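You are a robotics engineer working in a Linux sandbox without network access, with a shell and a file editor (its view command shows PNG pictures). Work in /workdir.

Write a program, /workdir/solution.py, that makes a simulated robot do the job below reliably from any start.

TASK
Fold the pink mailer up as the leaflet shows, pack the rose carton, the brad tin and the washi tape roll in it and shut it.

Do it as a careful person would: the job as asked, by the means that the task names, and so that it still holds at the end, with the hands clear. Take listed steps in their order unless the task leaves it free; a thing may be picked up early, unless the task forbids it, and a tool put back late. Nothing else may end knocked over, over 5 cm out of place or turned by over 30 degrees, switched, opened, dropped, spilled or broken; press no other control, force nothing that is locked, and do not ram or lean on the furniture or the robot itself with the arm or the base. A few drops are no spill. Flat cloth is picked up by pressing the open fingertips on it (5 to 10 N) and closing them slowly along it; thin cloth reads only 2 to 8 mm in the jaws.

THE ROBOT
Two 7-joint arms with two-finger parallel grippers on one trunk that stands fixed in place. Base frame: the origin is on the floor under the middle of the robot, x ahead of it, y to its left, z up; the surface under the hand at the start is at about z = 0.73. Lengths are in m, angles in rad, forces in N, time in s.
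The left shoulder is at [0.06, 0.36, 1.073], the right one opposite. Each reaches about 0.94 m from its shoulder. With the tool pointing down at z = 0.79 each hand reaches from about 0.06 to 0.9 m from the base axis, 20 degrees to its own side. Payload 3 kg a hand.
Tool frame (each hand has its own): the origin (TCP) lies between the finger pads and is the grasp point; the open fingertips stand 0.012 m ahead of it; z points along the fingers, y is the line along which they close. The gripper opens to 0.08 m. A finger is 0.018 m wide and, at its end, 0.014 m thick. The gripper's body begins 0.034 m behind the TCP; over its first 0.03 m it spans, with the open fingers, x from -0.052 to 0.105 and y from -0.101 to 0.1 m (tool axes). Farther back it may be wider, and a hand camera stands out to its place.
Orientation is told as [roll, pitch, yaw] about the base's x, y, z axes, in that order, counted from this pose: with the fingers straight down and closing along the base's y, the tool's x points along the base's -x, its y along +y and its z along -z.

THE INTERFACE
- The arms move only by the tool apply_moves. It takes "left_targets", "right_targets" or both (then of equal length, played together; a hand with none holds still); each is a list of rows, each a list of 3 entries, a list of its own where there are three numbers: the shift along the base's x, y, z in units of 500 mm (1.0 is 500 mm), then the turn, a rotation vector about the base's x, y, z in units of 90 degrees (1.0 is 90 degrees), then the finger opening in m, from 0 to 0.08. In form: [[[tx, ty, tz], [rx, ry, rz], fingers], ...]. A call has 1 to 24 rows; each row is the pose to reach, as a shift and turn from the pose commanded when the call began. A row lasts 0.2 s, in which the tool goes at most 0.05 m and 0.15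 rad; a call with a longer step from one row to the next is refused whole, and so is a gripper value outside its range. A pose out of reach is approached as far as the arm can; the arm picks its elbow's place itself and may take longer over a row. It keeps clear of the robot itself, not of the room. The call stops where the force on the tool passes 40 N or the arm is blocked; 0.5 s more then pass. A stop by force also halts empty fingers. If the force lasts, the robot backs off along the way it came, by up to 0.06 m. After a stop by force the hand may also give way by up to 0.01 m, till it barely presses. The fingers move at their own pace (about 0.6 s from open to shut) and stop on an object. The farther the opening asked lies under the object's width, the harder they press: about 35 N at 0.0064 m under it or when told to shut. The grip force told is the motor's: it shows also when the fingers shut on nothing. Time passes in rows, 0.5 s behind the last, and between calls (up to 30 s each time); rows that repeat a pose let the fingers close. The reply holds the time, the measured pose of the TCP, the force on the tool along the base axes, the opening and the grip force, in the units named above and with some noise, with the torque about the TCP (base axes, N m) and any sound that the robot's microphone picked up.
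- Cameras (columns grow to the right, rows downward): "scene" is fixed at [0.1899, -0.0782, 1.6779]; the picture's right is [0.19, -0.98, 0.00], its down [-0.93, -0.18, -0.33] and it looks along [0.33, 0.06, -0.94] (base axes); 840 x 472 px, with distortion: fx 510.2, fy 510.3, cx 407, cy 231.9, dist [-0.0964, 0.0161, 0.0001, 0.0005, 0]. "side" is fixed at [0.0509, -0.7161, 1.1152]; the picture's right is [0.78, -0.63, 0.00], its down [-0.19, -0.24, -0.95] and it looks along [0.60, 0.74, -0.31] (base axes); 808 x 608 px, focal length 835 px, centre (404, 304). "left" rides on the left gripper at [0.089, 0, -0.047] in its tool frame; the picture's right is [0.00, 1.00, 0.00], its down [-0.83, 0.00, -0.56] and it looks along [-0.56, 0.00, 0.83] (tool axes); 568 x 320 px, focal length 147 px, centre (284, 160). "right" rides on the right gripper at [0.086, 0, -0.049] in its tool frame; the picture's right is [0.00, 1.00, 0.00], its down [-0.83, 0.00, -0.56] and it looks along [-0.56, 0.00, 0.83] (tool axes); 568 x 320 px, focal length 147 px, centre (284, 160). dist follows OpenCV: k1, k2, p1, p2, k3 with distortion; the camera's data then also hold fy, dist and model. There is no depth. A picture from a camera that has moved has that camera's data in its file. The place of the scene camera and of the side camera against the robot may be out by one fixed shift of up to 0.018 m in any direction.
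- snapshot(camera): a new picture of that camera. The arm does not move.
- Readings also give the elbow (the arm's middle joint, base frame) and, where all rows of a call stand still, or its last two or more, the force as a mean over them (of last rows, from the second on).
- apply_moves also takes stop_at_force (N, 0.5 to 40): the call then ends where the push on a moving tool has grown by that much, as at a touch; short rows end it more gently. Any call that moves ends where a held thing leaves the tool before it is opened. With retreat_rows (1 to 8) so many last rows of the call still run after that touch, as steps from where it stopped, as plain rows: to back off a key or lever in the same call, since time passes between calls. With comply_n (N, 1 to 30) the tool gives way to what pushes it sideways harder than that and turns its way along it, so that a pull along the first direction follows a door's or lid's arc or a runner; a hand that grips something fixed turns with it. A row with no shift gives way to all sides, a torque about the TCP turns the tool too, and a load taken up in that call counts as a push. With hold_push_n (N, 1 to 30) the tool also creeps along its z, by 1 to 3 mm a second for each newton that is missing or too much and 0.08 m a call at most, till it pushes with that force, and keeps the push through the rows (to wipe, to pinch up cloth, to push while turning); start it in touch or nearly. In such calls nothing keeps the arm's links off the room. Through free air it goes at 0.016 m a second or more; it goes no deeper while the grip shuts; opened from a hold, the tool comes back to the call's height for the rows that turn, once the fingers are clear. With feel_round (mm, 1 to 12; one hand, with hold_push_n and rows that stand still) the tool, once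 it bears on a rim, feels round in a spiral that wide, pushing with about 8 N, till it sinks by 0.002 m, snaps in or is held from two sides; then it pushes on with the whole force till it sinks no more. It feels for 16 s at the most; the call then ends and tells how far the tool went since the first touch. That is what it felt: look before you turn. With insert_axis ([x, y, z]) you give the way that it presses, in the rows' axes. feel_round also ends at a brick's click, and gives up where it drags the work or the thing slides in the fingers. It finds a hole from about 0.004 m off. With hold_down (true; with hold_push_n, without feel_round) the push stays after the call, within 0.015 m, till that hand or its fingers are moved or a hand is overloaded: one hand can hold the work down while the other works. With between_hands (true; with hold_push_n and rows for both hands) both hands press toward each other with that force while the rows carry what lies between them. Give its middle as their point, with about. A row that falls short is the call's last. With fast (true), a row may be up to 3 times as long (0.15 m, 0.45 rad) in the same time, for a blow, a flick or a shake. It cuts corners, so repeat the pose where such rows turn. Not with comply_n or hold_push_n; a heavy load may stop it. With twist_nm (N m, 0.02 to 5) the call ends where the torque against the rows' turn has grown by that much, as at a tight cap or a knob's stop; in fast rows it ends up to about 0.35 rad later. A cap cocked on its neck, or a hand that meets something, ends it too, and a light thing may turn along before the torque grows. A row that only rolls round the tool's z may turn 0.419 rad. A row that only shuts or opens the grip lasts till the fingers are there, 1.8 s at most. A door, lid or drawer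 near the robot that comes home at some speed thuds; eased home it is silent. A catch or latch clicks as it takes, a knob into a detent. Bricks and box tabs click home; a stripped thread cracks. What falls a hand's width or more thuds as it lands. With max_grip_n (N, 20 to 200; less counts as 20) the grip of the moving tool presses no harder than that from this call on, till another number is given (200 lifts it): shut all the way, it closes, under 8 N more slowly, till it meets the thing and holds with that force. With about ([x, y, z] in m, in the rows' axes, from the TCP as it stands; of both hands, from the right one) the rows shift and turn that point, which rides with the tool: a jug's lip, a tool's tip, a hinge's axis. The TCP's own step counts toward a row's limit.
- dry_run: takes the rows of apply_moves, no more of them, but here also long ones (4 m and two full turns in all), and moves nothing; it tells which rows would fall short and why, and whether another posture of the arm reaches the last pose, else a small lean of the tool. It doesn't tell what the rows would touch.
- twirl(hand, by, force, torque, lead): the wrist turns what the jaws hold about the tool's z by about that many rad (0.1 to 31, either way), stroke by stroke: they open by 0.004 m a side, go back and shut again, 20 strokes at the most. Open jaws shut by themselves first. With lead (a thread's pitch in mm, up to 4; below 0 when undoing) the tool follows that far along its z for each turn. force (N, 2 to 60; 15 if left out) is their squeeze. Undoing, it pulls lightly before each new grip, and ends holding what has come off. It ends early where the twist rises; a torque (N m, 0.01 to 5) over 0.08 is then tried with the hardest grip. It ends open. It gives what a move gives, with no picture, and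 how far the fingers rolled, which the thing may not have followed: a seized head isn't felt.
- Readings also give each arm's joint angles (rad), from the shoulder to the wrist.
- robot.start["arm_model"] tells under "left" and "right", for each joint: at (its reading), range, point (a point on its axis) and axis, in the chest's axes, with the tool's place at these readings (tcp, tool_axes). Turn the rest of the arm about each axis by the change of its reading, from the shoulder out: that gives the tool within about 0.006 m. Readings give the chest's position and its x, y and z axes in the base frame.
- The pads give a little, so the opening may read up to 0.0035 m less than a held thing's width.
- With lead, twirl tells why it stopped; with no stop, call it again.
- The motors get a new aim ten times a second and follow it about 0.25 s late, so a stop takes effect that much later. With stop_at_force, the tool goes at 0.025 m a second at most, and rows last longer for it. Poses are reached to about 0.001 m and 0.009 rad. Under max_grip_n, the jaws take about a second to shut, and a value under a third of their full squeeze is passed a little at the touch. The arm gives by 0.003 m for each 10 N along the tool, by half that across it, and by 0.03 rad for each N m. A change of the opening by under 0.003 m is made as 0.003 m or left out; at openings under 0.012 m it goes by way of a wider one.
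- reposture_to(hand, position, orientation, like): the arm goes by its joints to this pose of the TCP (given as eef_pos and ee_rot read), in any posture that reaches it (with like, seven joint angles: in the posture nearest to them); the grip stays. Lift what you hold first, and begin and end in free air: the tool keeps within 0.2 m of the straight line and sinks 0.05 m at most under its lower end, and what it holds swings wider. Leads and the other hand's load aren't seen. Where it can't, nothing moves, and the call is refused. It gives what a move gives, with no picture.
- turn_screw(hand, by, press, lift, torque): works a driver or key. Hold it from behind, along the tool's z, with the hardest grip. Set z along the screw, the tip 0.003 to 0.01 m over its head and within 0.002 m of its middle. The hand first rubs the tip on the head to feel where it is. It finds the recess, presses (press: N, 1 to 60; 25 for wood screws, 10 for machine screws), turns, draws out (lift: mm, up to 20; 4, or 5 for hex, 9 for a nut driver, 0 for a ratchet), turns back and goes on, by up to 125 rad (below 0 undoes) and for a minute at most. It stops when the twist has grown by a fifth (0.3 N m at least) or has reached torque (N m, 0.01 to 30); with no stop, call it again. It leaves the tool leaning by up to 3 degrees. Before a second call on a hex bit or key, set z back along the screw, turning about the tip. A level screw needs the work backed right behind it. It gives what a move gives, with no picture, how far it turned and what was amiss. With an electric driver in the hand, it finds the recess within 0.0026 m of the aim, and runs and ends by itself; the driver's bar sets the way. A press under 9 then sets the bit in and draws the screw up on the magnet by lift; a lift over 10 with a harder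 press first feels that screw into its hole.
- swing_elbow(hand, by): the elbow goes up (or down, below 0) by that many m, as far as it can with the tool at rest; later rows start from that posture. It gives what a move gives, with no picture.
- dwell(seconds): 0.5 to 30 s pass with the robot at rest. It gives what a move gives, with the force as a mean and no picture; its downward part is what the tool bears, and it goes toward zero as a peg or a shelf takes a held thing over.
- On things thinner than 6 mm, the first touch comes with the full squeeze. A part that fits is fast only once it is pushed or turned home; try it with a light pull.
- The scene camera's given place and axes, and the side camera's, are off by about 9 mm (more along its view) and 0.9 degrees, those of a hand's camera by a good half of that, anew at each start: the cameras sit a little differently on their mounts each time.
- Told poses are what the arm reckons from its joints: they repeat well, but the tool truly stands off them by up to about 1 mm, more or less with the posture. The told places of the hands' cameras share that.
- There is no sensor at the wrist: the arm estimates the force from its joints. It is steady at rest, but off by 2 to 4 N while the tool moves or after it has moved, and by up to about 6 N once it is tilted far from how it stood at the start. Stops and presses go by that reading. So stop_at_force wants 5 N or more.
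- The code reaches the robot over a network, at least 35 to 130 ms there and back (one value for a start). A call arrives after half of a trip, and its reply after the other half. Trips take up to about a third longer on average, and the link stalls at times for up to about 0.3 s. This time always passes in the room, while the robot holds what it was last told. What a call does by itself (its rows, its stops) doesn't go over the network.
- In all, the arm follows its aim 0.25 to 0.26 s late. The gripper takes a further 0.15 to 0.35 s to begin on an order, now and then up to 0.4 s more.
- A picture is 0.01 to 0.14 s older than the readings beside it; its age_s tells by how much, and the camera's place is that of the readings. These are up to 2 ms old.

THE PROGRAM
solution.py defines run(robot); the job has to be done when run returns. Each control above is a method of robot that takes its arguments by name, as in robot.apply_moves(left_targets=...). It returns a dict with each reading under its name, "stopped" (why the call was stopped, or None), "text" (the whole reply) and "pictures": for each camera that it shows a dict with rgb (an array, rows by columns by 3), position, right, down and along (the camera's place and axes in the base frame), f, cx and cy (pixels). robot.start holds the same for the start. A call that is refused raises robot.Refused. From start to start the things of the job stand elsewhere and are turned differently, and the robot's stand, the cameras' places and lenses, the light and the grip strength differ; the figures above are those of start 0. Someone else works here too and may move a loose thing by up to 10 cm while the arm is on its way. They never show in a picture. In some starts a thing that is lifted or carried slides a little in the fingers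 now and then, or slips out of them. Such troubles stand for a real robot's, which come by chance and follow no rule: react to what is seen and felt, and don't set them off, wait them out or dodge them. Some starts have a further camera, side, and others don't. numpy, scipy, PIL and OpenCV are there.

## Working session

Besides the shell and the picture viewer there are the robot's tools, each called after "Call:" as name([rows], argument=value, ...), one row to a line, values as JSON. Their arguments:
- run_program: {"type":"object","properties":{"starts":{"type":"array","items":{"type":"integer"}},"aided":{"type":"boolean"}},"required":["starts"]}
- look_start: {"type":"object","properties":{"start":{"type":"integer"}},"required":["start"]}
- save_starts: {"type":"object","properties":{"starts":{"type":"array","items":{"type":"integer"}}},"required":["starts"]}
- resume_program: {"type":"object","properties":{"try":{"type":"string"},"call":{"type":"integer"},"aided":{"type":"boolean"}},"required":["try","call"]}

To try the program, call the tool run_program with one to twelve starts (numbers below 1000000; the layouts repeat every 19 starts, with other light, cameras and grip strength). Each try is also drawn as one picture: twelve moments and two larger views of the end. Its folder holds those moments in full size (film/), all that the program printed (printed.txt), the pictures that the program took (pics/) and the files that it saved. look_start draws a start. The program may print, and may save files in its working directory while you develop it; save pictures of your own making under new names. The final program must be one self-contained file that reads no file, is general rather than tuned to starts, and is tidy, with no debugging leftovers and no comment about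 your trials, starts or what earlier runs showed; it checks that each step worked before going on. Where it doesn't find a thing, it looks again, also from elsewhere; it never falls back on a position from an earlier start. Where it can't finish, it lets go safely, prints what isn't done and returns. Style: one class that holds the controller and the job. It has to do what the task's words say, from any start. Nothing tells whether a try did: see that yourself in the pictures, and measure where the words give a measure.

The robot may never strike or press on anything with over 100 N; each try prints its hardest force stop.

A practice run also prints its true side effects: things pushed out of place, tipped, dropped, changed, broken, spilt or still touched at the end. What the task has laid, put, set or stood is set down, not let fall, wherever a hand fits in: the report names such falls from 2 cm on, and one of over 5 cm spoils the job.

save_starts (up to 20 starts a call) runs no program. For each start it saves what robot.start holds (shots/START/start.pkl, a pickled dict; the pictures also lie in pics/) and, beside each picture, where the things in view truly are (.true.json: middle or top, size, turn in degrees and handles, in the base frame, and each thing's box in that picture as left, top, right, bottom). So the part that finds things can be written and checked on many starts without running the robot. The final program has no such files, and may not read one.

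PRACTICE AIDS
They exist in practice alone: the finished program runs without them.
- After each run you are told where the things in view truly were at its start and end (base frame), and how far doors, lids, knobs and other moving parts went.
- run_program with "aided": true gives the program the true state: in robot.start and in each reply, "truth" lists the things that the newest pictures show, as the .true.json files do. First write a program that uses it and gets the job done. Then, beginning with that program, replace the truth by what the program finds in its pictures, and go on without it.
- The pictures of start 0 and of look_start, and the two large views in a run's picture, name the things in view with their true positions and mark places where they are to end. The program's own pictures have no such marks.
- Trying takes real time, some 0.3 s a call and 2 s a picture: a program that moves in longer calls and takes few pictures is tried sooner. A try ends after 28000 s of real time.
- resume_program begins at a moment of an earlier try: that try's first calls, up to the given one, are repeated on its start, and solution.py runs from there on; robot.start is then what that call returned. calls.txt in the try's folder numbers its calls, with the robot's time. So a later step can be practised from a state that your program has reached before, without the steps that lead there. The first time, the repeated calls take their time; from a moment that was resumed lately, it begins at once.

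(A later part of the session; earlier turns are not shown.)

Call:
run_program(starts=[126,182,173,135,162,121], aided=true)

```text
start 126: the program ran to its end; ended at 299 s after 184 calls; force stops 0; side effects: none; picture: runs/084_start126/film.png
truly, at the start (base frame, m): pink mailer middle [0.421, -0.175, 0.731], turned -114.0 degrees; rose carton middle [0.578, 0.179, 0.746], turned -94.0 degrees; pink mailer inside top [0.425, -0.177, 0.733], turned -114.0 degrees; brad tin middle [0.489, 0.194, 0.746], turned -100.0 degrees; washi tape roll middle [0.401, 0.209, 0.746], turned -100.0 degrees; pink mailer back wall middle [0.493, -0.207, 0.731], turned to -0.0 degrees (shut 90.0, open 0.0); pink mailer left back ear middle [0.532, -0.112, 0.731], turned to 0.0 degrees (shut 90.0, open 0.0); pink mailer lid middle [0.563, -0.237, 0.731], turned to -0.0 degrees (shut 90.0, open 0.0); pink mailer left lid wing middle [0.6, -0.154, 0.731], turned to 0.0 degrees (shut 90.0, open 0.0); pink mailer left outer wall middle [0.465, -0.074, 0.731], turned to -0.0 degrees (shut 90.0, open 0.0); pink mailer right back ear middle [0.45, -0.3, 0.731], turned to 0.0 degrees (shut 90.0, open 0.0); pink mailer left wall top middle [0.477, -0.047, 0.731], turned to -0.0 degrees (shut 90.0, open 0.0); pink mailer right lid wing middle [0.527, -0.321, 0.731], turned to 0.0 degrees (shut 90.0, open 0.0); pink mailer tuck flap middle [0.629, -0.266, 0.731], turned to -0.0 degrees (shut 90.0, open 0.0); pink mailer right outer wall middle [0.377, -0.276, 0.731], turned to -0.0 degrees (shut 90.0, open 0.0); pink mailer left inner wall middle [0.489, -0.02, 0.731], turned to -0.0 degrees (shut 90.0, open 0.0)
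truly, at the end (base frame, m): pink mailer middle [0.421, -0.175, 0.731], turned -114.0 degrees; rose carton middle [0.415, -0.113, 0.744], turned 150.0 degrees; pink mailer inside top [0.425, -0.177, 0.733], turned -114.0 degrees; brad tin middle [0.489, 0.194, 0.746], turned -100.0 degrees; washi tape roll middle [0.401, 0.209, 0.746], turned -100.0 degrees; pink mailer front wall middle [0.35, -0.144, 0.732], turned to 0.1 degrees (shut 90.0, open 0.0); pink mailer left outer wall middle [0.465, -0.075, 0.732], turned to 0.3 degrees (shut 90.0, open 0.0); pink mailer left front ear middle [0.392, -0.051, 0.732], turned to 0.1 degrees (shut 90.0, open 0.0); pink mailer back wall middle [0.493, -0.207, 0.732], turned to 0.0 degrees (shut 90.0, open 0.0); pink mailer left wall top middle [0.477, -0.047, 0.732], turned to 0.0 degrees (shut 90.0, open 0.0); pink mailer left back ear middle [0.532, -0.112, 0.732], turned to 0.0 degrees (shut 90.0, open 0.0); pink mailer right outer wall middle [0.377, -0.276, 0.732], turned to 0.0 degrees (shut 90.0, open 0.0); pink mailer right front ear middle [0.31, -0.238, 0.732], turned to 0.0 degrees (shut 90.0, open 0.0); pink mailer left inner wall middle [0.489, -0.021, 0.732], turned to 0.0 degrees (shut 90.0, open 0.0); pink mailer right back ear middle [0.45, -0.3, 0.732], turned to 0.0 degrees (shut 90.0, open 0.0); pink mailer right lid wing middle [0.527, -0.321, 0.732], turned to 0.0 degrees (shut 90.0, open 0.0)
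truly, parts that move: pink mailer back wall turns from 90 (shut) to 0 (open) degrees: -0 at the start, -0 to -0 on the way, 0 at the end; pink mailer left back ear turns from 90 (shut) to 0 (open) degrees: 0 at the start, 0 to 0 on the way, 0 at the end; pink mailer lid turns from 90 (shut) to 0 (open) degrees: -0 at the start, -0 to -0 on the way, 0 at the end; pink mailer left lid wing turns from 90 (shut) to 0 (open) degrees: 0 at the start, 0 to 0 on the way, 0 at the end; pink mailer left outer wall turns from 90 (shut) to 0 (open) degrees: -0 at the start, -0 to 0.3 on the way, 0.3 at the end; pink mailer right back ear turns from 90 (shut) to 0 (open) degrees: 0 at the start, 0 to 0 on the way, 0 at the end; pink mailer left wall top turns from 90 (shut) to 0 (open) degrees: -0 at the start, -0 to -0 on the way, 0 at the end; pink mailer right lid wing turns from 90 (shut) to 0 (open) degrees: 0 at the start, 0 to 0 on the way, 0 at the end
The mailer is folded, packed and shut.

start 182: the program ran to its end; ended at 152 s after 91 calls; force stops 0; side effects: none; picture: runs/084_start182/film.png
truly, at the start (base frame, m): pink mailer middle [0.486, -0.184, 0.731], turned 154.0 degrees; rose carton middle [0.538, 0.083, 0.746], turned -136.0 degrees; pink mailer inside top [0.484, -0.188, 0.733], turned 154.0 degrees; brad tin middle [0.483, 0.154, 0.746], turned -142.0 degrees; washi tape roll middle [0.428, 0.226, 0.746], turned -142.0 degrees; pink mailer left back ear middle [0.545, -0.298, 0.731], turned to 0.0 degrees (shut 90.0, open 0.0); pink mailer left inner wall middle [0.638, -0.257, 0.731], turned to -0.0 degrees (shut 90.0, open 0.0); pink mailer left wall top middle [0.612, -0.245, 0.731], turned to -0.0 degrees (shut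 90.0, open 0.0); pink mailer left lid wing middle [0.501, -0.364, 0.731], turned to 0.0 degrees (shut 90.0, open 0.0); pink mailer left outer wall middle [0.585, -0.232, 0.731], turned to -0.0 degrees (shut 90.0, open 0.0); pink mailer back wall middle [0.452, -0.255, 0.731], turned to -0.0 degrees (shut 90.0, open 0.0); pink mailer lid middle [0.419, -0.324, 0.731], turned to -0.0 degrees (shut 90.0, open 0.0); pink mailer left front ear middle [0.611, -0.16, 0.731], turned to -0.0 degrees (shut 90.0, open 0.0); small project board middle [0.483, 0.154, 0.733], turned -142.0 degrees; pink mailer tuck flap middle [0.388, -0.389, 0.731], turned to -0.0 degrees (shut 90.0, open 0.0); pink mailer front wall middle [0.52, -0.114, 0.731], turned to 0.0 degrees (shut 90.0, open 0.0)
truly, at the end (base frame, m): pink mailer middle [0.486, -0.184, 0.732], turned 154.0 degrees; rose carton middle [0.479, -0.119, 0.753], turned -89.0 degrees; pink mailer inside top [0.484, -0.188, 0.733], turned 154.0 degrees; brad tin middle [0.483, 0.154, 0.746], turned -142.0 degrees; washi tape roll middle [0.428, 0.226, 0.746], turned -142.0 degrees; pink mailer front wall middle [0.52, -0.114, 0.732], turned to 0.0 degrees (shut 90.0, open 0.0); pink mailer right front ear middle [0.427, -0.071, 0.732], turned to -0.0 degrees (shut 90.0, open 0.0); pink mailer left front ear middle [0.611, -0.16, 0.732], turned to -0.0 degrees (shut 90.0, open 0.0); pink mailer right outer wall middle [0.387, -0.137, 0.732], turned to 0.0 degrees (shut 90.0, open 0.0); pink mailer left outer wall middle [0.585, -0.232, 0.732], turned to -0.0 degrees (shut 90.0, open 0.0); pink mailer right wall top middle [0.36, -0.124, 0.732], turned to 0.0 degrees (shut 90.0, open 0.0); pink mailer back wall middle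 [0.452, -0.255, 0.732], turned to -0.0 degrees (shut 90.0, open 0.0); pink mailer left wall top middle [0.612, -0.245, 0.732], turned to 0.0 degrees (shut 90.0, open 0.0); pink mailer right inner wall middle [0.334, -0.111, 0.732], turned to 0.0 degrees (shut 90.0, open 0.0); pink mailer right back ear middle [0.361, -0.209, 0.732], turned to -0.0 degrees (shut 90.0, open 0.0); pink mailer left back ear middle [0.545, -0.298, 0.732], turned to 0.0 degrees (shut 90.0, open 0.0)
truly, parts that move: pink mailer left back ear turns from 90 (shut) to 0 (open) degrees: 0 at the start, 0 to 0 on the way, 0 at the end; pink mailer left inner wall turns from 90 (shut) to 0 (open) degrees: -0 at the start, -0 to -0 on the way, -0 at the end; pink mailer left wall top turns from 90 (shut) to 0 (open) degrees: -0 at the start, -0 to -0 on the way, 0 at the end; pink mailer left lid wing turns from 90 (shut) to 0 (open) degrees: 0 at the start, 0 to 0 on the way, 0 at the end; pink mailer left outer wall turns from 90 (shut) to 0 (open) degrees: -0 at the start, -0 to -0 on the way, -0 at the end; pink mailer back wall turns from 90 (shut) to 0 (open) degrees: -0 at the start, -0 to -0 on the way, -0 at the end; pink mailer lid turns from 90 (shut) to 0 (open) degrees: -0 at the start, -0 to -0 on the way, -0 at the end; pink mailer left front ear turns from 90 (shut) to 0 (open) degrees: -0 at the start, -0 to -0 on the way, -0 at the end
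Not done: an arm fell short of its aim

start 173: the program ran to its end; ended at 275 s after 165 calls; force stops 0; side effects: none; picture: runs/084_start173/film.png
truly, at the start (base frame, m): pink mailer middle [0.393, -0.012, 0.731], turned -97.0 degrees; rose carton middle [0.567, 0.254, 0.746], turned -95.0 degrees; pink mailer inside top [0.397, -0.012, 0.733], turned -97.0 degrees; brad tin middle [0.479, 0.271, 0.746], turned -101.0 degrees; washi tape roll middle [0.39, 0.288, 0.746], turned -101.0 degrees; small project board middle [0.479, 0.271, 0.733], turned -101.0 degrees; pink mailer back wall middle [0.47, -0.021, 0.731], turned to -0.0 degrees (shut 90.0, open 0.0); pink mailer lid middle [0.546, -0.031, 0.731], turned to -0.0 degrees (shut 90.0, open 0.0); pink mailer right back ear middle [0.456, -0.123, 0.731], turned to 0.0 degrees (shut 90.0, open 0.0); pink mailer right lid wing middle [0.535, -0.121, 0.731], turned to 0.0 degrees (shut 90.0, open 0.0); pink mailer right outer wall middle [0.379, -0.121, 0.731], turned to -0.0 degrees (shut 90.0, open 0.0); pink mailer left back ear middle [0.481, 0.08, 0.731], turned to 0.0 degrees (shut 90.0, open 0.0); pink mailer left lid wing middle [0.558, 0.059, 0.731], turned to 0.0 degrees (shut 90.0, open 0.0); pink mailer tuck flap middle [0.618, -0.04, 0.731], turned to -0.0 degrees (shut 90.0, open 0.0); pink mailer right wall top middle [0.375, -0.15, 0.731], turned to -0.0 degrees (shut 90.0, open 0.0); pink mailer left outer wall middle [0.406, 0.098, 0.731], turned to -0.0 degrees (shut 90.0, open 0.0)
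truly, at the end (base frame, m): pink mailer middle [0.393, -0.012, 0.732], turned -97.0 degrees; rose carton middle [0.433, -0.015, 0.743], turned -40.0 degrees; pink mailer inside top [0.397, -0.013, 0.733], turned -97.0 degrees; brad tin middle [0.479, 0.271, 0.746], turned -101.0 degrees; washi tape roll middle [0.39, 0.288, 0.746], turned -101.0 degrees; pink mailer back wall middle [0.471, -0.022, 0.731], turned to -0.0 degrees (shut 90.0, open 0.0); pink mailer right back ear middle [0.457, -0.123, 0.732], turned to 0.0 degrees (shut 90.0, open 0.0); pink mailer right outer wall middle [0.38, -0.121, 0.732], turned to 0.0 degrees (shut 90.0, open 0.0); pink mailer lid middle [0.546, -0.031, 0.732], turned to 0.0 degrees (shut 90.0, open 0.0); pink mailer right wall top middle [0.376, -0.151, 0.732], turned to -0.0 degrees (shut 90.0, open 0.0); pink mailer front wall middle [0.316, -0.002, 0.732], turned to 0.0 degrees (shut 90.0, open 0.0); pink mailer right lid wing middle [0.536, -0.122, 0.732], turned to 0.0 degrees (shut 90.0, open 0.0); pink mailer left back ear middle [0.482, 0.08, 0.732], turned to 0.0 degrees (shut 90.0, open 0.0); pink mailer right front ear middle [0.304, -0.104, 0.732], turned to 0.0 degrees (shut 90.0, open 0.0); pink mailer left outer wall middle [0.407, 0.097, 0.732], turned to 0.0 degrees (shut 90.0, open 0.0); pink mailer right inner wall middle [0.372, -0.18, 0.732], turned to -0.0 degrees (shut 90.0, open 0.0)
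truly, parts that move: pink mailer back wall turns from 90 (shut) to 0 (open) degrees: -0 at the start, -0 to -0 on the way, -0 at the end; pink mailer lid turns from 90 (shut) to 0 (open) degrees: -0 at the start, -0 to -0 on the way, 0 at the end; pink mailer right back ear turns from 90 (shut) to 0 (open) degrees: 0 at the start, 0 to 0 on the way, 0 at the end; pink mailer right lid wing turns from 90 (shut) to 0 (open) degrees: 0 at the start, 0 to 0 on the way, 0 at the end; pink mailer right outer wall turns from 90 (shut) to 0 (open) degrees: -0 at the start, -0 to -0 on the way, 0 at the end; pink mailer left back ear turns from 90 (shut) to 0 (open) degrees: 0 at the start, 0 to 0 on the way, 0 at the end; pink mailer left lid wing turns from 90 (shut) to 0 (open) degrees: 0 at the start, 0 to 0 on the way, 0 at the end; pink mailer tuck flap turns from 90 (shut) to 0 (open) degrees: -0 at the start, -0 to -0 on the way, -0 at the end
The mailer is folded, packed and shut.

start 135: the program ran to its end; ended at 337 s after 201 calls; force stops 0; side effects: none; picture: runs/084_start135/film.png
truly, at the start (base frame, m): pink mailer middle [0.393, -0.012, 0.731], turned -97.0 degrees; rose carton middle [0.567, 0.254, 0.746], turned -95.0 degrees; pink mailer inside top [0.397, -0.012, 0.733], turned -97.0 degrees; brad tin middle [0.479, 0.271, 0.746], turned -101.0 degrees; washi tape roll middle [0.39, 0.288, 0.746], turned -101.0 degrees; small project board middle [0.479, 0.271, 0.733], turned -101.0 degrees; mailer leaflet middle [0.778, 0.091, 0.863], turned -95.0 degrees; pink mailer tuck flap middle [0.618, -0.04, 0.731], turned to -0.0 degrees (shut 90.0, open 0.0); pink mailer lid middle [0.546, -0.031, 0.731], turned to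 -0.0 degrees (shut 90.0, open 0.0); pink mailer left lid wing middle [0.558, 0.059, 0.731], turned to 0.0 degrees (shut 90.0, open 0.0); pink mailer left inner wall middle [0.414, 0.156, 0.731], turned to -0.0 degrees (shut 90.0, open 0.0); pink mailer right lid wing middle [0.535, -0.122, 0.731], turned to 0.0 degrees (shut 90.0, open 0.0); pink mailer back wall middle [0.47, -0.022, 0.731], turned to -0.0 degrees (shut 90.0, open 0.0); pink mailer left wall top middle [0.41, 0.127, 0.731], turned to -0.0 degrees (shut 90.0, open 0.0); pink mailer left back ear middle [0.481, 0.08, 0.731], turned to 0.0 degrees (shut 90.0, open 0.0); pink mailer right back ear middle [0.456, -0.123, 0.731], turned to 0.0 degrees (shut 90.0, open 0.0)
truly, at the end (base frame, m): pink mailer middle [0.393, -0.012, 0.731], turned -97.0 degrees; rose carton middle [0.427, -0.027, 0.743], turned 80.0 degrees; pink mailer inside top [0.397, -0.013, 0.733], turned -97.0 degrees; brad tin middle [0.479, 0.271, 0.746], turned -101.0 degrees; washi tape roll middle [0.39, 0.288, 0.746], turned -101.0 degrees; pink mailer back wall middle [0.471, -0.022, 0.732], turned to 0.0 degrees (shut 90.0, open 0.0); pink mailer right back ear middle [0.456, -0.123, 0.732], turned to 0.0 degrees (shut 90.0, open 0.0); pink mailer right outer wall middle [0.379, -0.122, 0.732], turned to 0.0 degrees (shut 90.0, open 0.0); pink mailer right wall top middle [0.376, -0.151, 0.732], turned to -0.0 degrees (shut 90.0, open 0.0); pink mailer lid middle [0.546, -0.032, 0.732], turned to -0.0 degrees (shut 90.0, open 0.0); pink mailer front wall middle [0.316, -0.003, 0.732], turned to 0.0 degrees (shut 90.0, open 0.0); pink mailer right lid wing middle [0.536, -0.122, 0.732], turned to 0.0 degrees (shut 90.0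, open 0.0); pink mailer right front ear middle [0.304, -0.104, 0.732], turned to 0.0 degrees (shut 90.0, open 0.0); pink mailer right inner wall middle [0.372, -0.18, 0.732], turned to -0.0 degrees (shut 90.0, open 0.0); pink mailer left back ear middle [0.482, 0.079, 0.732], turned to 0.0 degrees (shut 90.0, open 0.0); pink mailer left outer wall middle [0.407, 0.097, 0.732], turned to 0.0 degrees (shut 90.0, open 0.0)
truly, parts that move: pink mailer tuck flap turns from 90 (shut) to 0 (open) degrees: -0 at the start, -0 to -0 on the way, -0 at the end; pink mailer lid turns from 90 (shut) to 0 (open) degrees: -0 at the start, -0 to -0 on the way, -0 at the end; pink mailer left lid wing turns from 90 (shut) to 0 (open) degrees: 0 at the start, 0 to 0 on the way, 0 at the end; pink mailer left inner wall turns from 90 (shut) to 0 (open) degrees: -0 at the start, -0 to -0 on the way, -0 at the end; pink mailer right lid wing turns from 90 (shut) to 0 (open) degrees: 0 at the start, 0 to 0 on the way, 0 at the end; pink mailer back wall turns from 90 (shut) to 0 (open) degrees: -0 at the start, -0 to -0 on the way, 0 at the end; pink mailer left wall top turns from 90 (shut) to 0 (open) degrees: -0 at the start, -0 to -0 on the way, -0 at the end; pink mailer left back ear turns from 90 (shut) to 0 (open) degrees: 0 at the start, 0 to 0 on the way, 0 at the end
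The mailer is folded, packed and shut.

start 162: the program ran to its end; ended at 156 s after 94 calls; force stops 0; side effects: none; picture: runs/084_start162/film.png
truly, at the start (base frame, m): pink mailer middle [0.334, -0.061, 0.731], turned -78.0 degrees; rose carton middle [0.476, 0.39, 0.746], turned 4.0 degrees; pink mailer inside top [0.338, -0.06, 0.733], turned -78.0 degrees; brad tin middle [0.472, 0.3, 0.746], turned -2.0 degrees; washi tape roll middle [0.469, 0.21, 0.746], turned -2.0 degrees; mailer leaflet middle [0.756, -0.04, 0.863], turned -84.0 degrees; pink mailer tuck flap middle [0.556, -0.015, 0.731], turned to -0.0 degrees (shut 90.0, open 0.0); small project board middle [0.472, 0.3, 0.733], turned -2.0 degrees; pink mailer lid middle [0.485, -0.03, 0.731], turned to -0.0 degrees (shut 90.0, open 0.0); pink mailer right lid wing middle [0.504, -0.119, 0.731], turned to 0.0 degrees (shut 90.0, open 0.0); pink mailer left lid wing middle [0.467, 0.06, 0.731], turned to 0.0 degrees (shut 90.0, open 0.0); pink mailer back wall middle [0.41, -0.045, 0.731], turned to -0.0 degrees (shut 90.0, open 0.0); pink mailer right back ear middle [0.429, -0.146, 0.731], turned to 0.0 degrees (shut 90.0, open 0.0); pink mailer left back ear middle [0.388, 0.055, 0.731], turned to 0.0 degrees (shut 90.0, open 0.0); pink mailer right outer wall middle [0.356, -0.169, 0.731], turned to -0.0 degrees (shut 90.0, open 0.0); pink mailer right wall top middle [0.362, -0.198, 0.731], turned to -0.0 degrees (shut 90.0, open 0.0)
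truly, at the end (base frame, m): pink mailer middle [0.334, -0.061, 0.732], turned -78.0 degrees; rose carton middle [0.426, -0.062, 0.753], turned -77.0 degrees; pink mailer inside top [0.338, -0.061, 0.733], turned -78.0 degrees; brad tin middle [0.472, 0.3, 0.746], turned -2.0 degrees; washi tape roll middle [0.469, 0.21, 0.746], turned -2.0 degrees; pink mailer lid middle [0.486, -0.03, 0.731], turned to 0.0 degrees (shut 90.0, open 0.0); pink mailer back wall middle [0.411, -0.046, 0.732], turned to -0.0 degrees (shut 90.0, open 0.0); pink mailer right lid wing middle [0.505, -0.119, 0.732], turned to 0.0 degrees (shut 90.0, open 0.0); pink mailer tuck flap middle [0.557, -0.015, 0.732], turned to 0.0 degrees (shut 90.0, open 0.0); pink mailer left lid wing middle [0.468, 0.059, 0.732], turned to 0.0 degrees (shut 90.0, open 0.0); pink mailer right back ear middle [0.43, -0.146, 0.732], turned to 0.0 degrees (shut 90.0, open 0.0); pink mailer left back ear middle [0.389, 0.054, 0.732], turned to 0.0 degrees (shut 90.0, open 0.0); pink mailer right outer wall middle [0.357, -0.169, 0.732], turned to 0.0 degrees (shut 90.0, open 0.0); pink mailer left outer wall middle [0.312, 0.046, 0.732], turned to 0.0 degrees (shut 90.0, open 0.0); pink mailer right wall top middle [0.363, -0.198, 0.732], turned to -0.0 degrees (shut 90.0, open 0.0); pink mailer left wall top middle [0.306, 0.076, 0.732], turned to -0.0 degrees (shut 90.0, open 0.0)
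truly, parts that move: pink mailer tuck flap turns from 90 (shut) to 0 (open) degrees: -0 at the start, -0 to -0 on the way, 0 at the end; pink mailer lid turns from 90 (shut) to 0 (open) degrees: -0 at the start, -0 to -0 on the way, 0 at the end; pink mailer right lid wing turns from 90 (shut) to 0 (open) degrees: 0 at the start, 0 to 0 on the way, 0 at the end; pink mailer left lid wing turns from 90 (shut) to 0 (open) degrees: 0 at the start, 0 to 0 on the way, 0 at the end; pink mailer back wall turns from 90 (shut) to 0 (open) degrees: -0 at the start, -0 to -0 on the way, -0 at the end; pink mailer right back ear turns from 90 (shut) to 0 (open) degrees: 0 at the start, 0 to 0 on the way, 0 at the end; pink mailer left back ear turns from 90 (shut) to 0 (open) degrees: 0 at the start, 0 to 0 on the way, 0 at the end; pink mailer right outer wall turns from 90 (shut) to 0 (open) degrees: -0 at the start, -0 to -0 on the way, 0 at the end
Not done: an arm fell short of its aim

start 121: the program ran to its end; ended at 149 s after 92 calls; force stops 0; side effects: swap roses was dropped, not set down; rose carton was let fall 6 cm into its place; picture: runs/084_start121/film.png
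truly, at the start (base frame, m): pink mailer middle [0.542, -0.197, 0.731], turned -74.0 degrees; rose carton middle [0.576, 0.264, 0.746], turned 51.0 degrees; pink mailer inside top [0.545, -0.196, 0.733], turned -74.0 degrees; brad tin middle [0.64, 0.201, 0.746], turned 45.0 degrees; washi tape roll middle [0.704, 0.137, 0.746], turned 45.0 degrees; small project board middle [0.64, 0.201, 0.733], turned 45.0 degrees; pink mailer back wall middle [0.617, -0.175, 0.731], turned to -0.0 degrees (shut 90.0, open 0.0); pink mailer front wall middle [0.467, -0.219, 0.731], turned to 0.0 degrees (shut 90.0, open 0.0); pink mailer left outer wall middle [0.511, -0.091, 0.731], turned to -0.0 degrees (shut 90.0, open 0.0); pink mailer left back ear middle [0.587, -0.078, 0.731], turned to 0.0 degrees (shut 90.0, open 0.0); pink mailer right outer wall middle [0.572, -0.303, 0.731], turned to -0.0 degrees (shut 90.0, open 0.0); pink mailer right back ear middle [0.644, -0.274, 0.731], turned to 0.0 degrees (shut 90.0, open 0.0); pink mailer left front ear middle [0.44, -0.12, 0.731], turned to -0.0 degrees (shut 90.0, open 0.0); pink mailer left wall top middle [0.503, -0.063, 0.731], turned to -0.0 degrees (shut 90.0, open 0.0); pink mailer lid middle [0.69, -0.154, 0.731], turned to -0.0 degrees (shut 90.0, open 0.0); pink mailer right front ear middle [0.496, -0.317, 0.731], turned to -0.0 degrees (shut 90.0, open 0.0)
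truly, at the end (base frame, m): pink mailer middle [0.542, -0.197, 0.732], turned -74.0 degrees; rose carton middle [0.561, -0.111, 0.744], turned -75.0 degrees; pink mailer inside top [0.545, -0.196, 0.733], turned -74.0 degrees; brad tin middle [0.64, 0.201, 0.746], turned 45.0 degrees; washi tape roll middle [0.704, 0.137, 0.746], turned 45.0 degrees; pink mailer left back ear middle [0.587, -0.078, 0.732], turned to 0.0 degrees (shut 90.0, open 0.0); pink mailer left outer wall middle [0.511, -0.091, 0.732], turned to 0.0 degrees (shut 90.0, open 0.0); pink mailer left wall top middle [0.503, -0.063, 0.732], turned to -0.0 degrees (shut 90.0, open 0.0); pink mailer back wall middle [0.617, -0.175, 0.732], turned to 0.1 degrees (shut 90.0, open 0.0); pink mailer left inner wall middle [0.495, -0.035, 0.732], turned to -0.0 degrees (shut 90.0, open 0.0); pink mailer left lid wing middle [0.665, -0.067, 0.732], turned to 0.0 degrees (shut 90.0, open 0.0); pink mailer left front ear middle [0.44, -0.12, 0.732], turned to 0.0 degrees (shut 90.0, open 0.0); pink mailer lid middle [0.69, -0.154, 0.732], turned to 0.0 degrees (shut 90.0, open 0.0); pink mailer front wall middle [0.467, -0.219, 0.732], turned to 0.0 degrees (shut 90.0, open 0.0); pink mailer right inner wall middle [0.589, -0.359, 0.732], turned to 0.0 degrees (shut 90.0, open 0.0); pink mailer right wall top middle [0.58, -0.331, 0.732], turned to 0.0 degrees (shut 90.0, open 0.0)
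truly, parts that move: pink mailer back wall turns from 90 (shut) to 0 (open) degrees: -0 at the start, -0 to 0.1 on the way, 0.1 at the end; pink mailer front wall turns from 90 (shut) to 0 (open) degrees: 0 at the start, 0 to 0 on the way, 0 at the end; pink mailer left outer wall turns from 90 (shut) to 0 (open) degrees: -0 at the start, -0 to -0 on the way, 0 at the end; pink mailer left back ear turns from 90 (shut) to 0 (open) degrees: 0 at the start, 0 to 0 on the way, 0 at the end; pink mailer right outer wall turns from 90 (shut) to 0 (open) degrees: -0 at the start, -0 to -0 on the way, -0 at the end; pink mailer right back ear turns from 90 (shut) to 0 (open) degrees: 0 at the start, 0 to 0 on the way, 0 at the end; pink mailer left front ear turns from 90 (shut) to 0 (open) degrees: -0 at the start, -0 to -0 on the way, 0 at the end; pink mailer left wall top turns from 90 (shut) to 0 (open) degrees: -0 at the start, -0 to -0 on the way, -0 at the end
Not done: an arm fell short of its aim
```

```bash
cd /workdir; for d in runs/084_*; do echo == $d; grep -E 'stood|turned|after|While|STOP|heard|Not done|short' $d/log.txt | cut -c1-220; done
```

```text
== runs/084_start121
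   #31 STOP stopped in row 8 (left hand): the force on the tool changed by as much as was asked; the commanded pose now lies on the row's line, as far along as th [_work:1821 lower:284]
stood [571.1 260.5 115. ] [54, 20.5] #37 [571. 261. 117.  26.  90.]
   #44 STOP stopped in row 3 (left hand): the force on the tool changed by as much as was asked; the commanded pose now lies on the row's line, as far along as th [_work:1828 lower:284]
turned 63 #48 [ 570.  261. -115.   26.   90.]
   #62 STOP stopped in row 3 (left hand): the force on the tool changed by as much as was asked; the commanded pose now lies on the row's line, as far along as th [_work:1833 lay_flat:1405 lower:284]
after lay_flat dropped=[569.3 259.5  65. ] #65 [ 579.  256. -115.   16.    0.]
after lay_flat dropped=None #73 [ 579.  256. -115.   16.    0.]
Not done: an arm fell short of its aim
== runs/084_start126
   #31 STOP stopped in row 8 (left hand): the force on the tool changed by as much as was asked; the commanded pose now lies on the row's line, as far along as th [_work:1821 lower:284]
stood [572.8 175.2 105. ] [54, 20.5] #37 [573. 177. -75.  26.  90.]
   #44 STOP stopped in row 3 (left hand): the force on the tool changed by as much as was asked; the commanded pose now lies on the row's line, as far along as th [_work:1828 lower:284]
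turned -121 #48 [ 573.  174. -121.   26.   90.]
   #62 STOP stopped in row 3 (left hand): the force on the tool changed by as much as was asked; the commanded pose now lies on the row's line, as far along as th [_work:1833 lay_flat:1405 lower:284]
after lay_flat dropped=[573.5 172.8  60. ] #65 [ 564.  178. -120.   16.    0.]
after lay_flat dropped=None #73 [ 564.  178. -120.   16.    0.]
   #87 STOP stopped in row 8 (left hand): the force on the tool changed by as much as was asked; the commanded pose now lies on the row's line, as far along as th [_work:1821 lower:284]
stood [ 425.5 -120.    85. ] [54, 20.5] #93 [ 425. -119.  -96.   23.   90.]
   #100 STOP stopped in row 3 (left hand): the force on the tool changed by as much as was asked; the commanded pose now lies on the row's line, as far along as th [_work:1828 lower:284]
turned -171 #104 [ 425. -120. -171.   23.   90.]
   #118 STOP stopped in row 3 (left hand): the force on the tool changed by as much as was asked; the commanded pose now lies on the row's line, as far along as th [_work:1833 lay_flat:1405 lower:284]
after lay_flat dropped=[415.2 -90.9   0. ] #121 [ 424. -112. -171.   14.    0.]
after lay_flat dropped=None #129 [ 424. -112. -171.   14.    0.]
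   #142 STOP stopped in row 7 (left hand): the force on the tool changed by as much as was asked; the commanded pose now lies on the row's line, as far along as th [_work:1821 lower:284]
stood [ 428.5 -120.    85. ] [40, 20.5] #148 [ 429. -120.  -75.   30.   90.]
turned -119 #159 [ 430. -121.  -17.   30.   90.]
   #173 STOP stopped in row 3 (left hand): the force on the tool changed by as much as was asked; the commanded pose now lies on the row's line, as far along as th [_work:1833 lay_flat:1405 lower:284]
after lay_flat dropped=[ 430.5 -121.6   60. ] #176 [ 415. -113.  150.   14.    0.]
after lay_flat dropped=None #184 [ 415. -113.  150.   14.    0.]
== runs/084_start135
   #30 STOP stopped in row 3 (left hand): the arm was blocked; the commanded pose is now the measured one [_work:1821 lower:284]
   #31 STOP stopped in row 5 (left hand): the arm was blocked; the commanded pose is now the measured one [_work:1821 lower:284]
stood [562.5 251.7 100. ] [54, 20.5] #37 [562. 253. -77.  26.  90.]
   #44 STOP stopped in row 2 (left hand): the force on the tool changed by as much as was asked; the commanded pose now lies on the row's line, as far along as th [_work:1828 lower:284]
turned 27 #48 [560. 254.  27.  26.  90.]
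   #62 STOP stopped in row 3 (left hand): the force on the tool changed by as much as was asked; the commanded pose now lies on the row's line, as far along as th [_work:1833 lay_flat:1405 lower:284]
after lay_flat dropped=[560.  253.5  25. ] #65 [564. 245.  25.  16.   0.]
after lay_flat dropped=None #73 [564. 245.  25.  16.   0.]
   #86 STOP stopped in row 8 (left hand): the force on the tool changed by as much as was asked; the commanded pose now lies on the row's line, as far along as th [_work:1821 lower:284]
stood [427. -13. 115.] [54, 20.5] #92 [426. -14. 115.  23.  90.]
   #99 STOP stopped in row 3 (left hand): the force on the tool changed by as much as was asked; the commanded pose now lies on the row's line, as far along as th [_work:1828 lower:284]
turned -185 #103 [428. -12.  -5.  23.  90.]
While an arm fell short of its aim
after lay_flat dropped=[428.5 -12.  175. ] #121 [428. -12.  -5.  23.  90.]
   #135 STOP stopped in row 3 (left hand): the force on the tool changed by as much as was asked; the commanded pose now lies on the row's line, as far along as th [_work:1833 lay_flat:1405 lower:284]
after lay_flat dropped=[427. -12. 175.] #138 [430.  -4.  -6.  13.   0.]
after lay_flat dropped=None #146 [430.  -4.  -6.  13.   0.]
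   #159 STOP stopped in row 7 (left hand): the force on the tool changed by as much as was asked; the commanded pose now lies on the row's line, as far along as th [_work:1821 lower:284]
stood [430.  -11.5  85. ] [40, 20.5] #165 [430. -11. 173.  30.  90.]
turned -7 #176 [429. -12.  -7.  30.  90.]
   #190 STOP stopped in row 3 (left hand): the force on the tool changed by as much as was asked; the commanded pose now lies on the row's line, as far along as th [_work:1833 lay_flat:1405 lower:284]
after lay_flat dropped=[430.1 -10.9 175. ] #193 [427. -27.  80.  13.   0.]
after lay_flat dropped=None #201 [427. -27.  80.  13.   0.]
== runs/084_start162
   #31 STOP stopped in row 8 (left hand): the force on the tool changed by as much as was asked; the commanded pose now lies on the row's line, as far along as th [_work:1821 lower:284]
stood [480.6 373.5  85. ] [54, 20.5] #37 [480. 376.  83.  26.  90.]
   #44 STOP stopped in row 3 (left hand): the force on the tool changed by as much as was asked; the commanded pose now lies on the row's line, as far along as th [_work:1828 lower:284]
turned 46 #48 [ 480.  373. -135.   26.   90.]
   #62 STOP stopped in row 3 (left hand): the force on the tool changed by as much as was asked; the commanded pose now lies on the row's line, as far along as th [_work:1833 lay_flat:1405 lower:284]
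after lay_flat dropped=[479.2 372.7  45. ] #65 [ 487.  365. -135.   16.    0.]
after lay_flat dropped=None #73 [ 487.  365. -135.   16.    0.]
   #87 STOP stopped in row 8 (left hand): the force on the tool changed by as much as was asked; the commanded pose now lies on the row's line, as far along as th [_work:1821 lower:284]
Not done: an arm fell short of its aim
== runs/084_start173
   #30 STOP stopped in row 3 (left hand): the arm was blocked; the commanded pose is now the measured one [_work:1821 lower:284]
   #31 STOP stopped in row 3 (left hand): the arm was blocked (hand on something outside); the commanded pose is now the measured one [_work:1821 lower:284]
stood [593.7 255.5  95. ] [54, 40] #37 [594. 256. -84.  16. 180.]
   #50 STOP stopped in row 8 (left hand): the force on the tool changed by as much as was asked; the commanded pose now lies on the row's line, as far along as th [_work:1821 lower:284]
stood [425.5 -13.4 105. ] [54, 20.5] #56 [426. -13. -74.  23.  90.]
   #63 STOP stopped in row 3 (left hand): the force on the tool changed by as much as was asked; the commanded pose now lies on the row's line, as far along as th [_work:1828 lower:284]
turned -70 #67 [426. -13. -69.  23.  90.]
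   #81 STOP stopped in row 3 (left hand): the force on the tool changed by as much as was asked; the commanded pose now lies on the row's line, as far along as th [_work:1833 lay_flat:1405 lower:284]
after lay_flat dropped=[425.3 -14.2 110. ] #84 [432. -11. -70.  14.   0.]
after lay_flat dropped=None #92 [432. -11. -70.  14.   0.]
   #105 STOP stopped in row 8 (left hand): the force on the tool changed by as much as was asked; the commanded pose now lies on the row's line, as far along as th [_work:1821 lower:284]
stood [430.  -11.9 115. ] [40, 20.5] #111 [429. -13. -47.  30.  90.]
   #118 STOP stopped in row 3 (left hand): the force on the tool changed by as much as was asked; the commanded pose now lies on the row's line, as far along as th [_work:1828 lower:284]
turned -129 #122 [429. -12. -19.  30.  90.]
While an arm fell short of its aim
after lay_flat dropped=[429.6 -12.8  50. ] #140 [439. -20.  -4.  30.  90.]
   #154 STOP stopped in row 3 (left hand): the force on the tool changed by as much as was asked; the commanded pose now lies on the row's line, as far along as th [_work:1833 lay_flat:1405 lower:284]
after lay_flat dropped=[438.6 -20.3  50. ] #157 [433. -15. -40.  13.   0.]
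after lay_flat dropped=None #165 [433. -15. -40.  13.   0.]
== runs/084_start182
   #31 STOP stopped in row 8 (left hand): the force on the tool changed by as much as was asked; the commanded pose now lies on the row's line, as far along as th [_work:1821 lower:284]
stood [535.   79.3 115. ] [54, 20.5] #37 [534.  80. -65.  26.  90.]
   #44 STOP stopped in row 3 (left hand): the force on the tool changed by as much as was asked; the commanded pose now lies on the row's line, as far along as th [_work:1828 lower:284]
turned -56 #48 [534.  79. -56.  26.  90.]
   #62 STOP stopped in row 3 (left hand): the force on the tool changed by as much as was asked; the commanded pose now lies on the row's line, as far along as th [_work:1833 lay_flat:1405 lower:284]
after lay_flat dropped=[533.6  77.7 125. ] #65 [526.  72. -55.  16.   0.]
after lay_flat dropped=None #73 [526.  72. -55.  16.   0.]
Not done: an arm fell short of its aim
```

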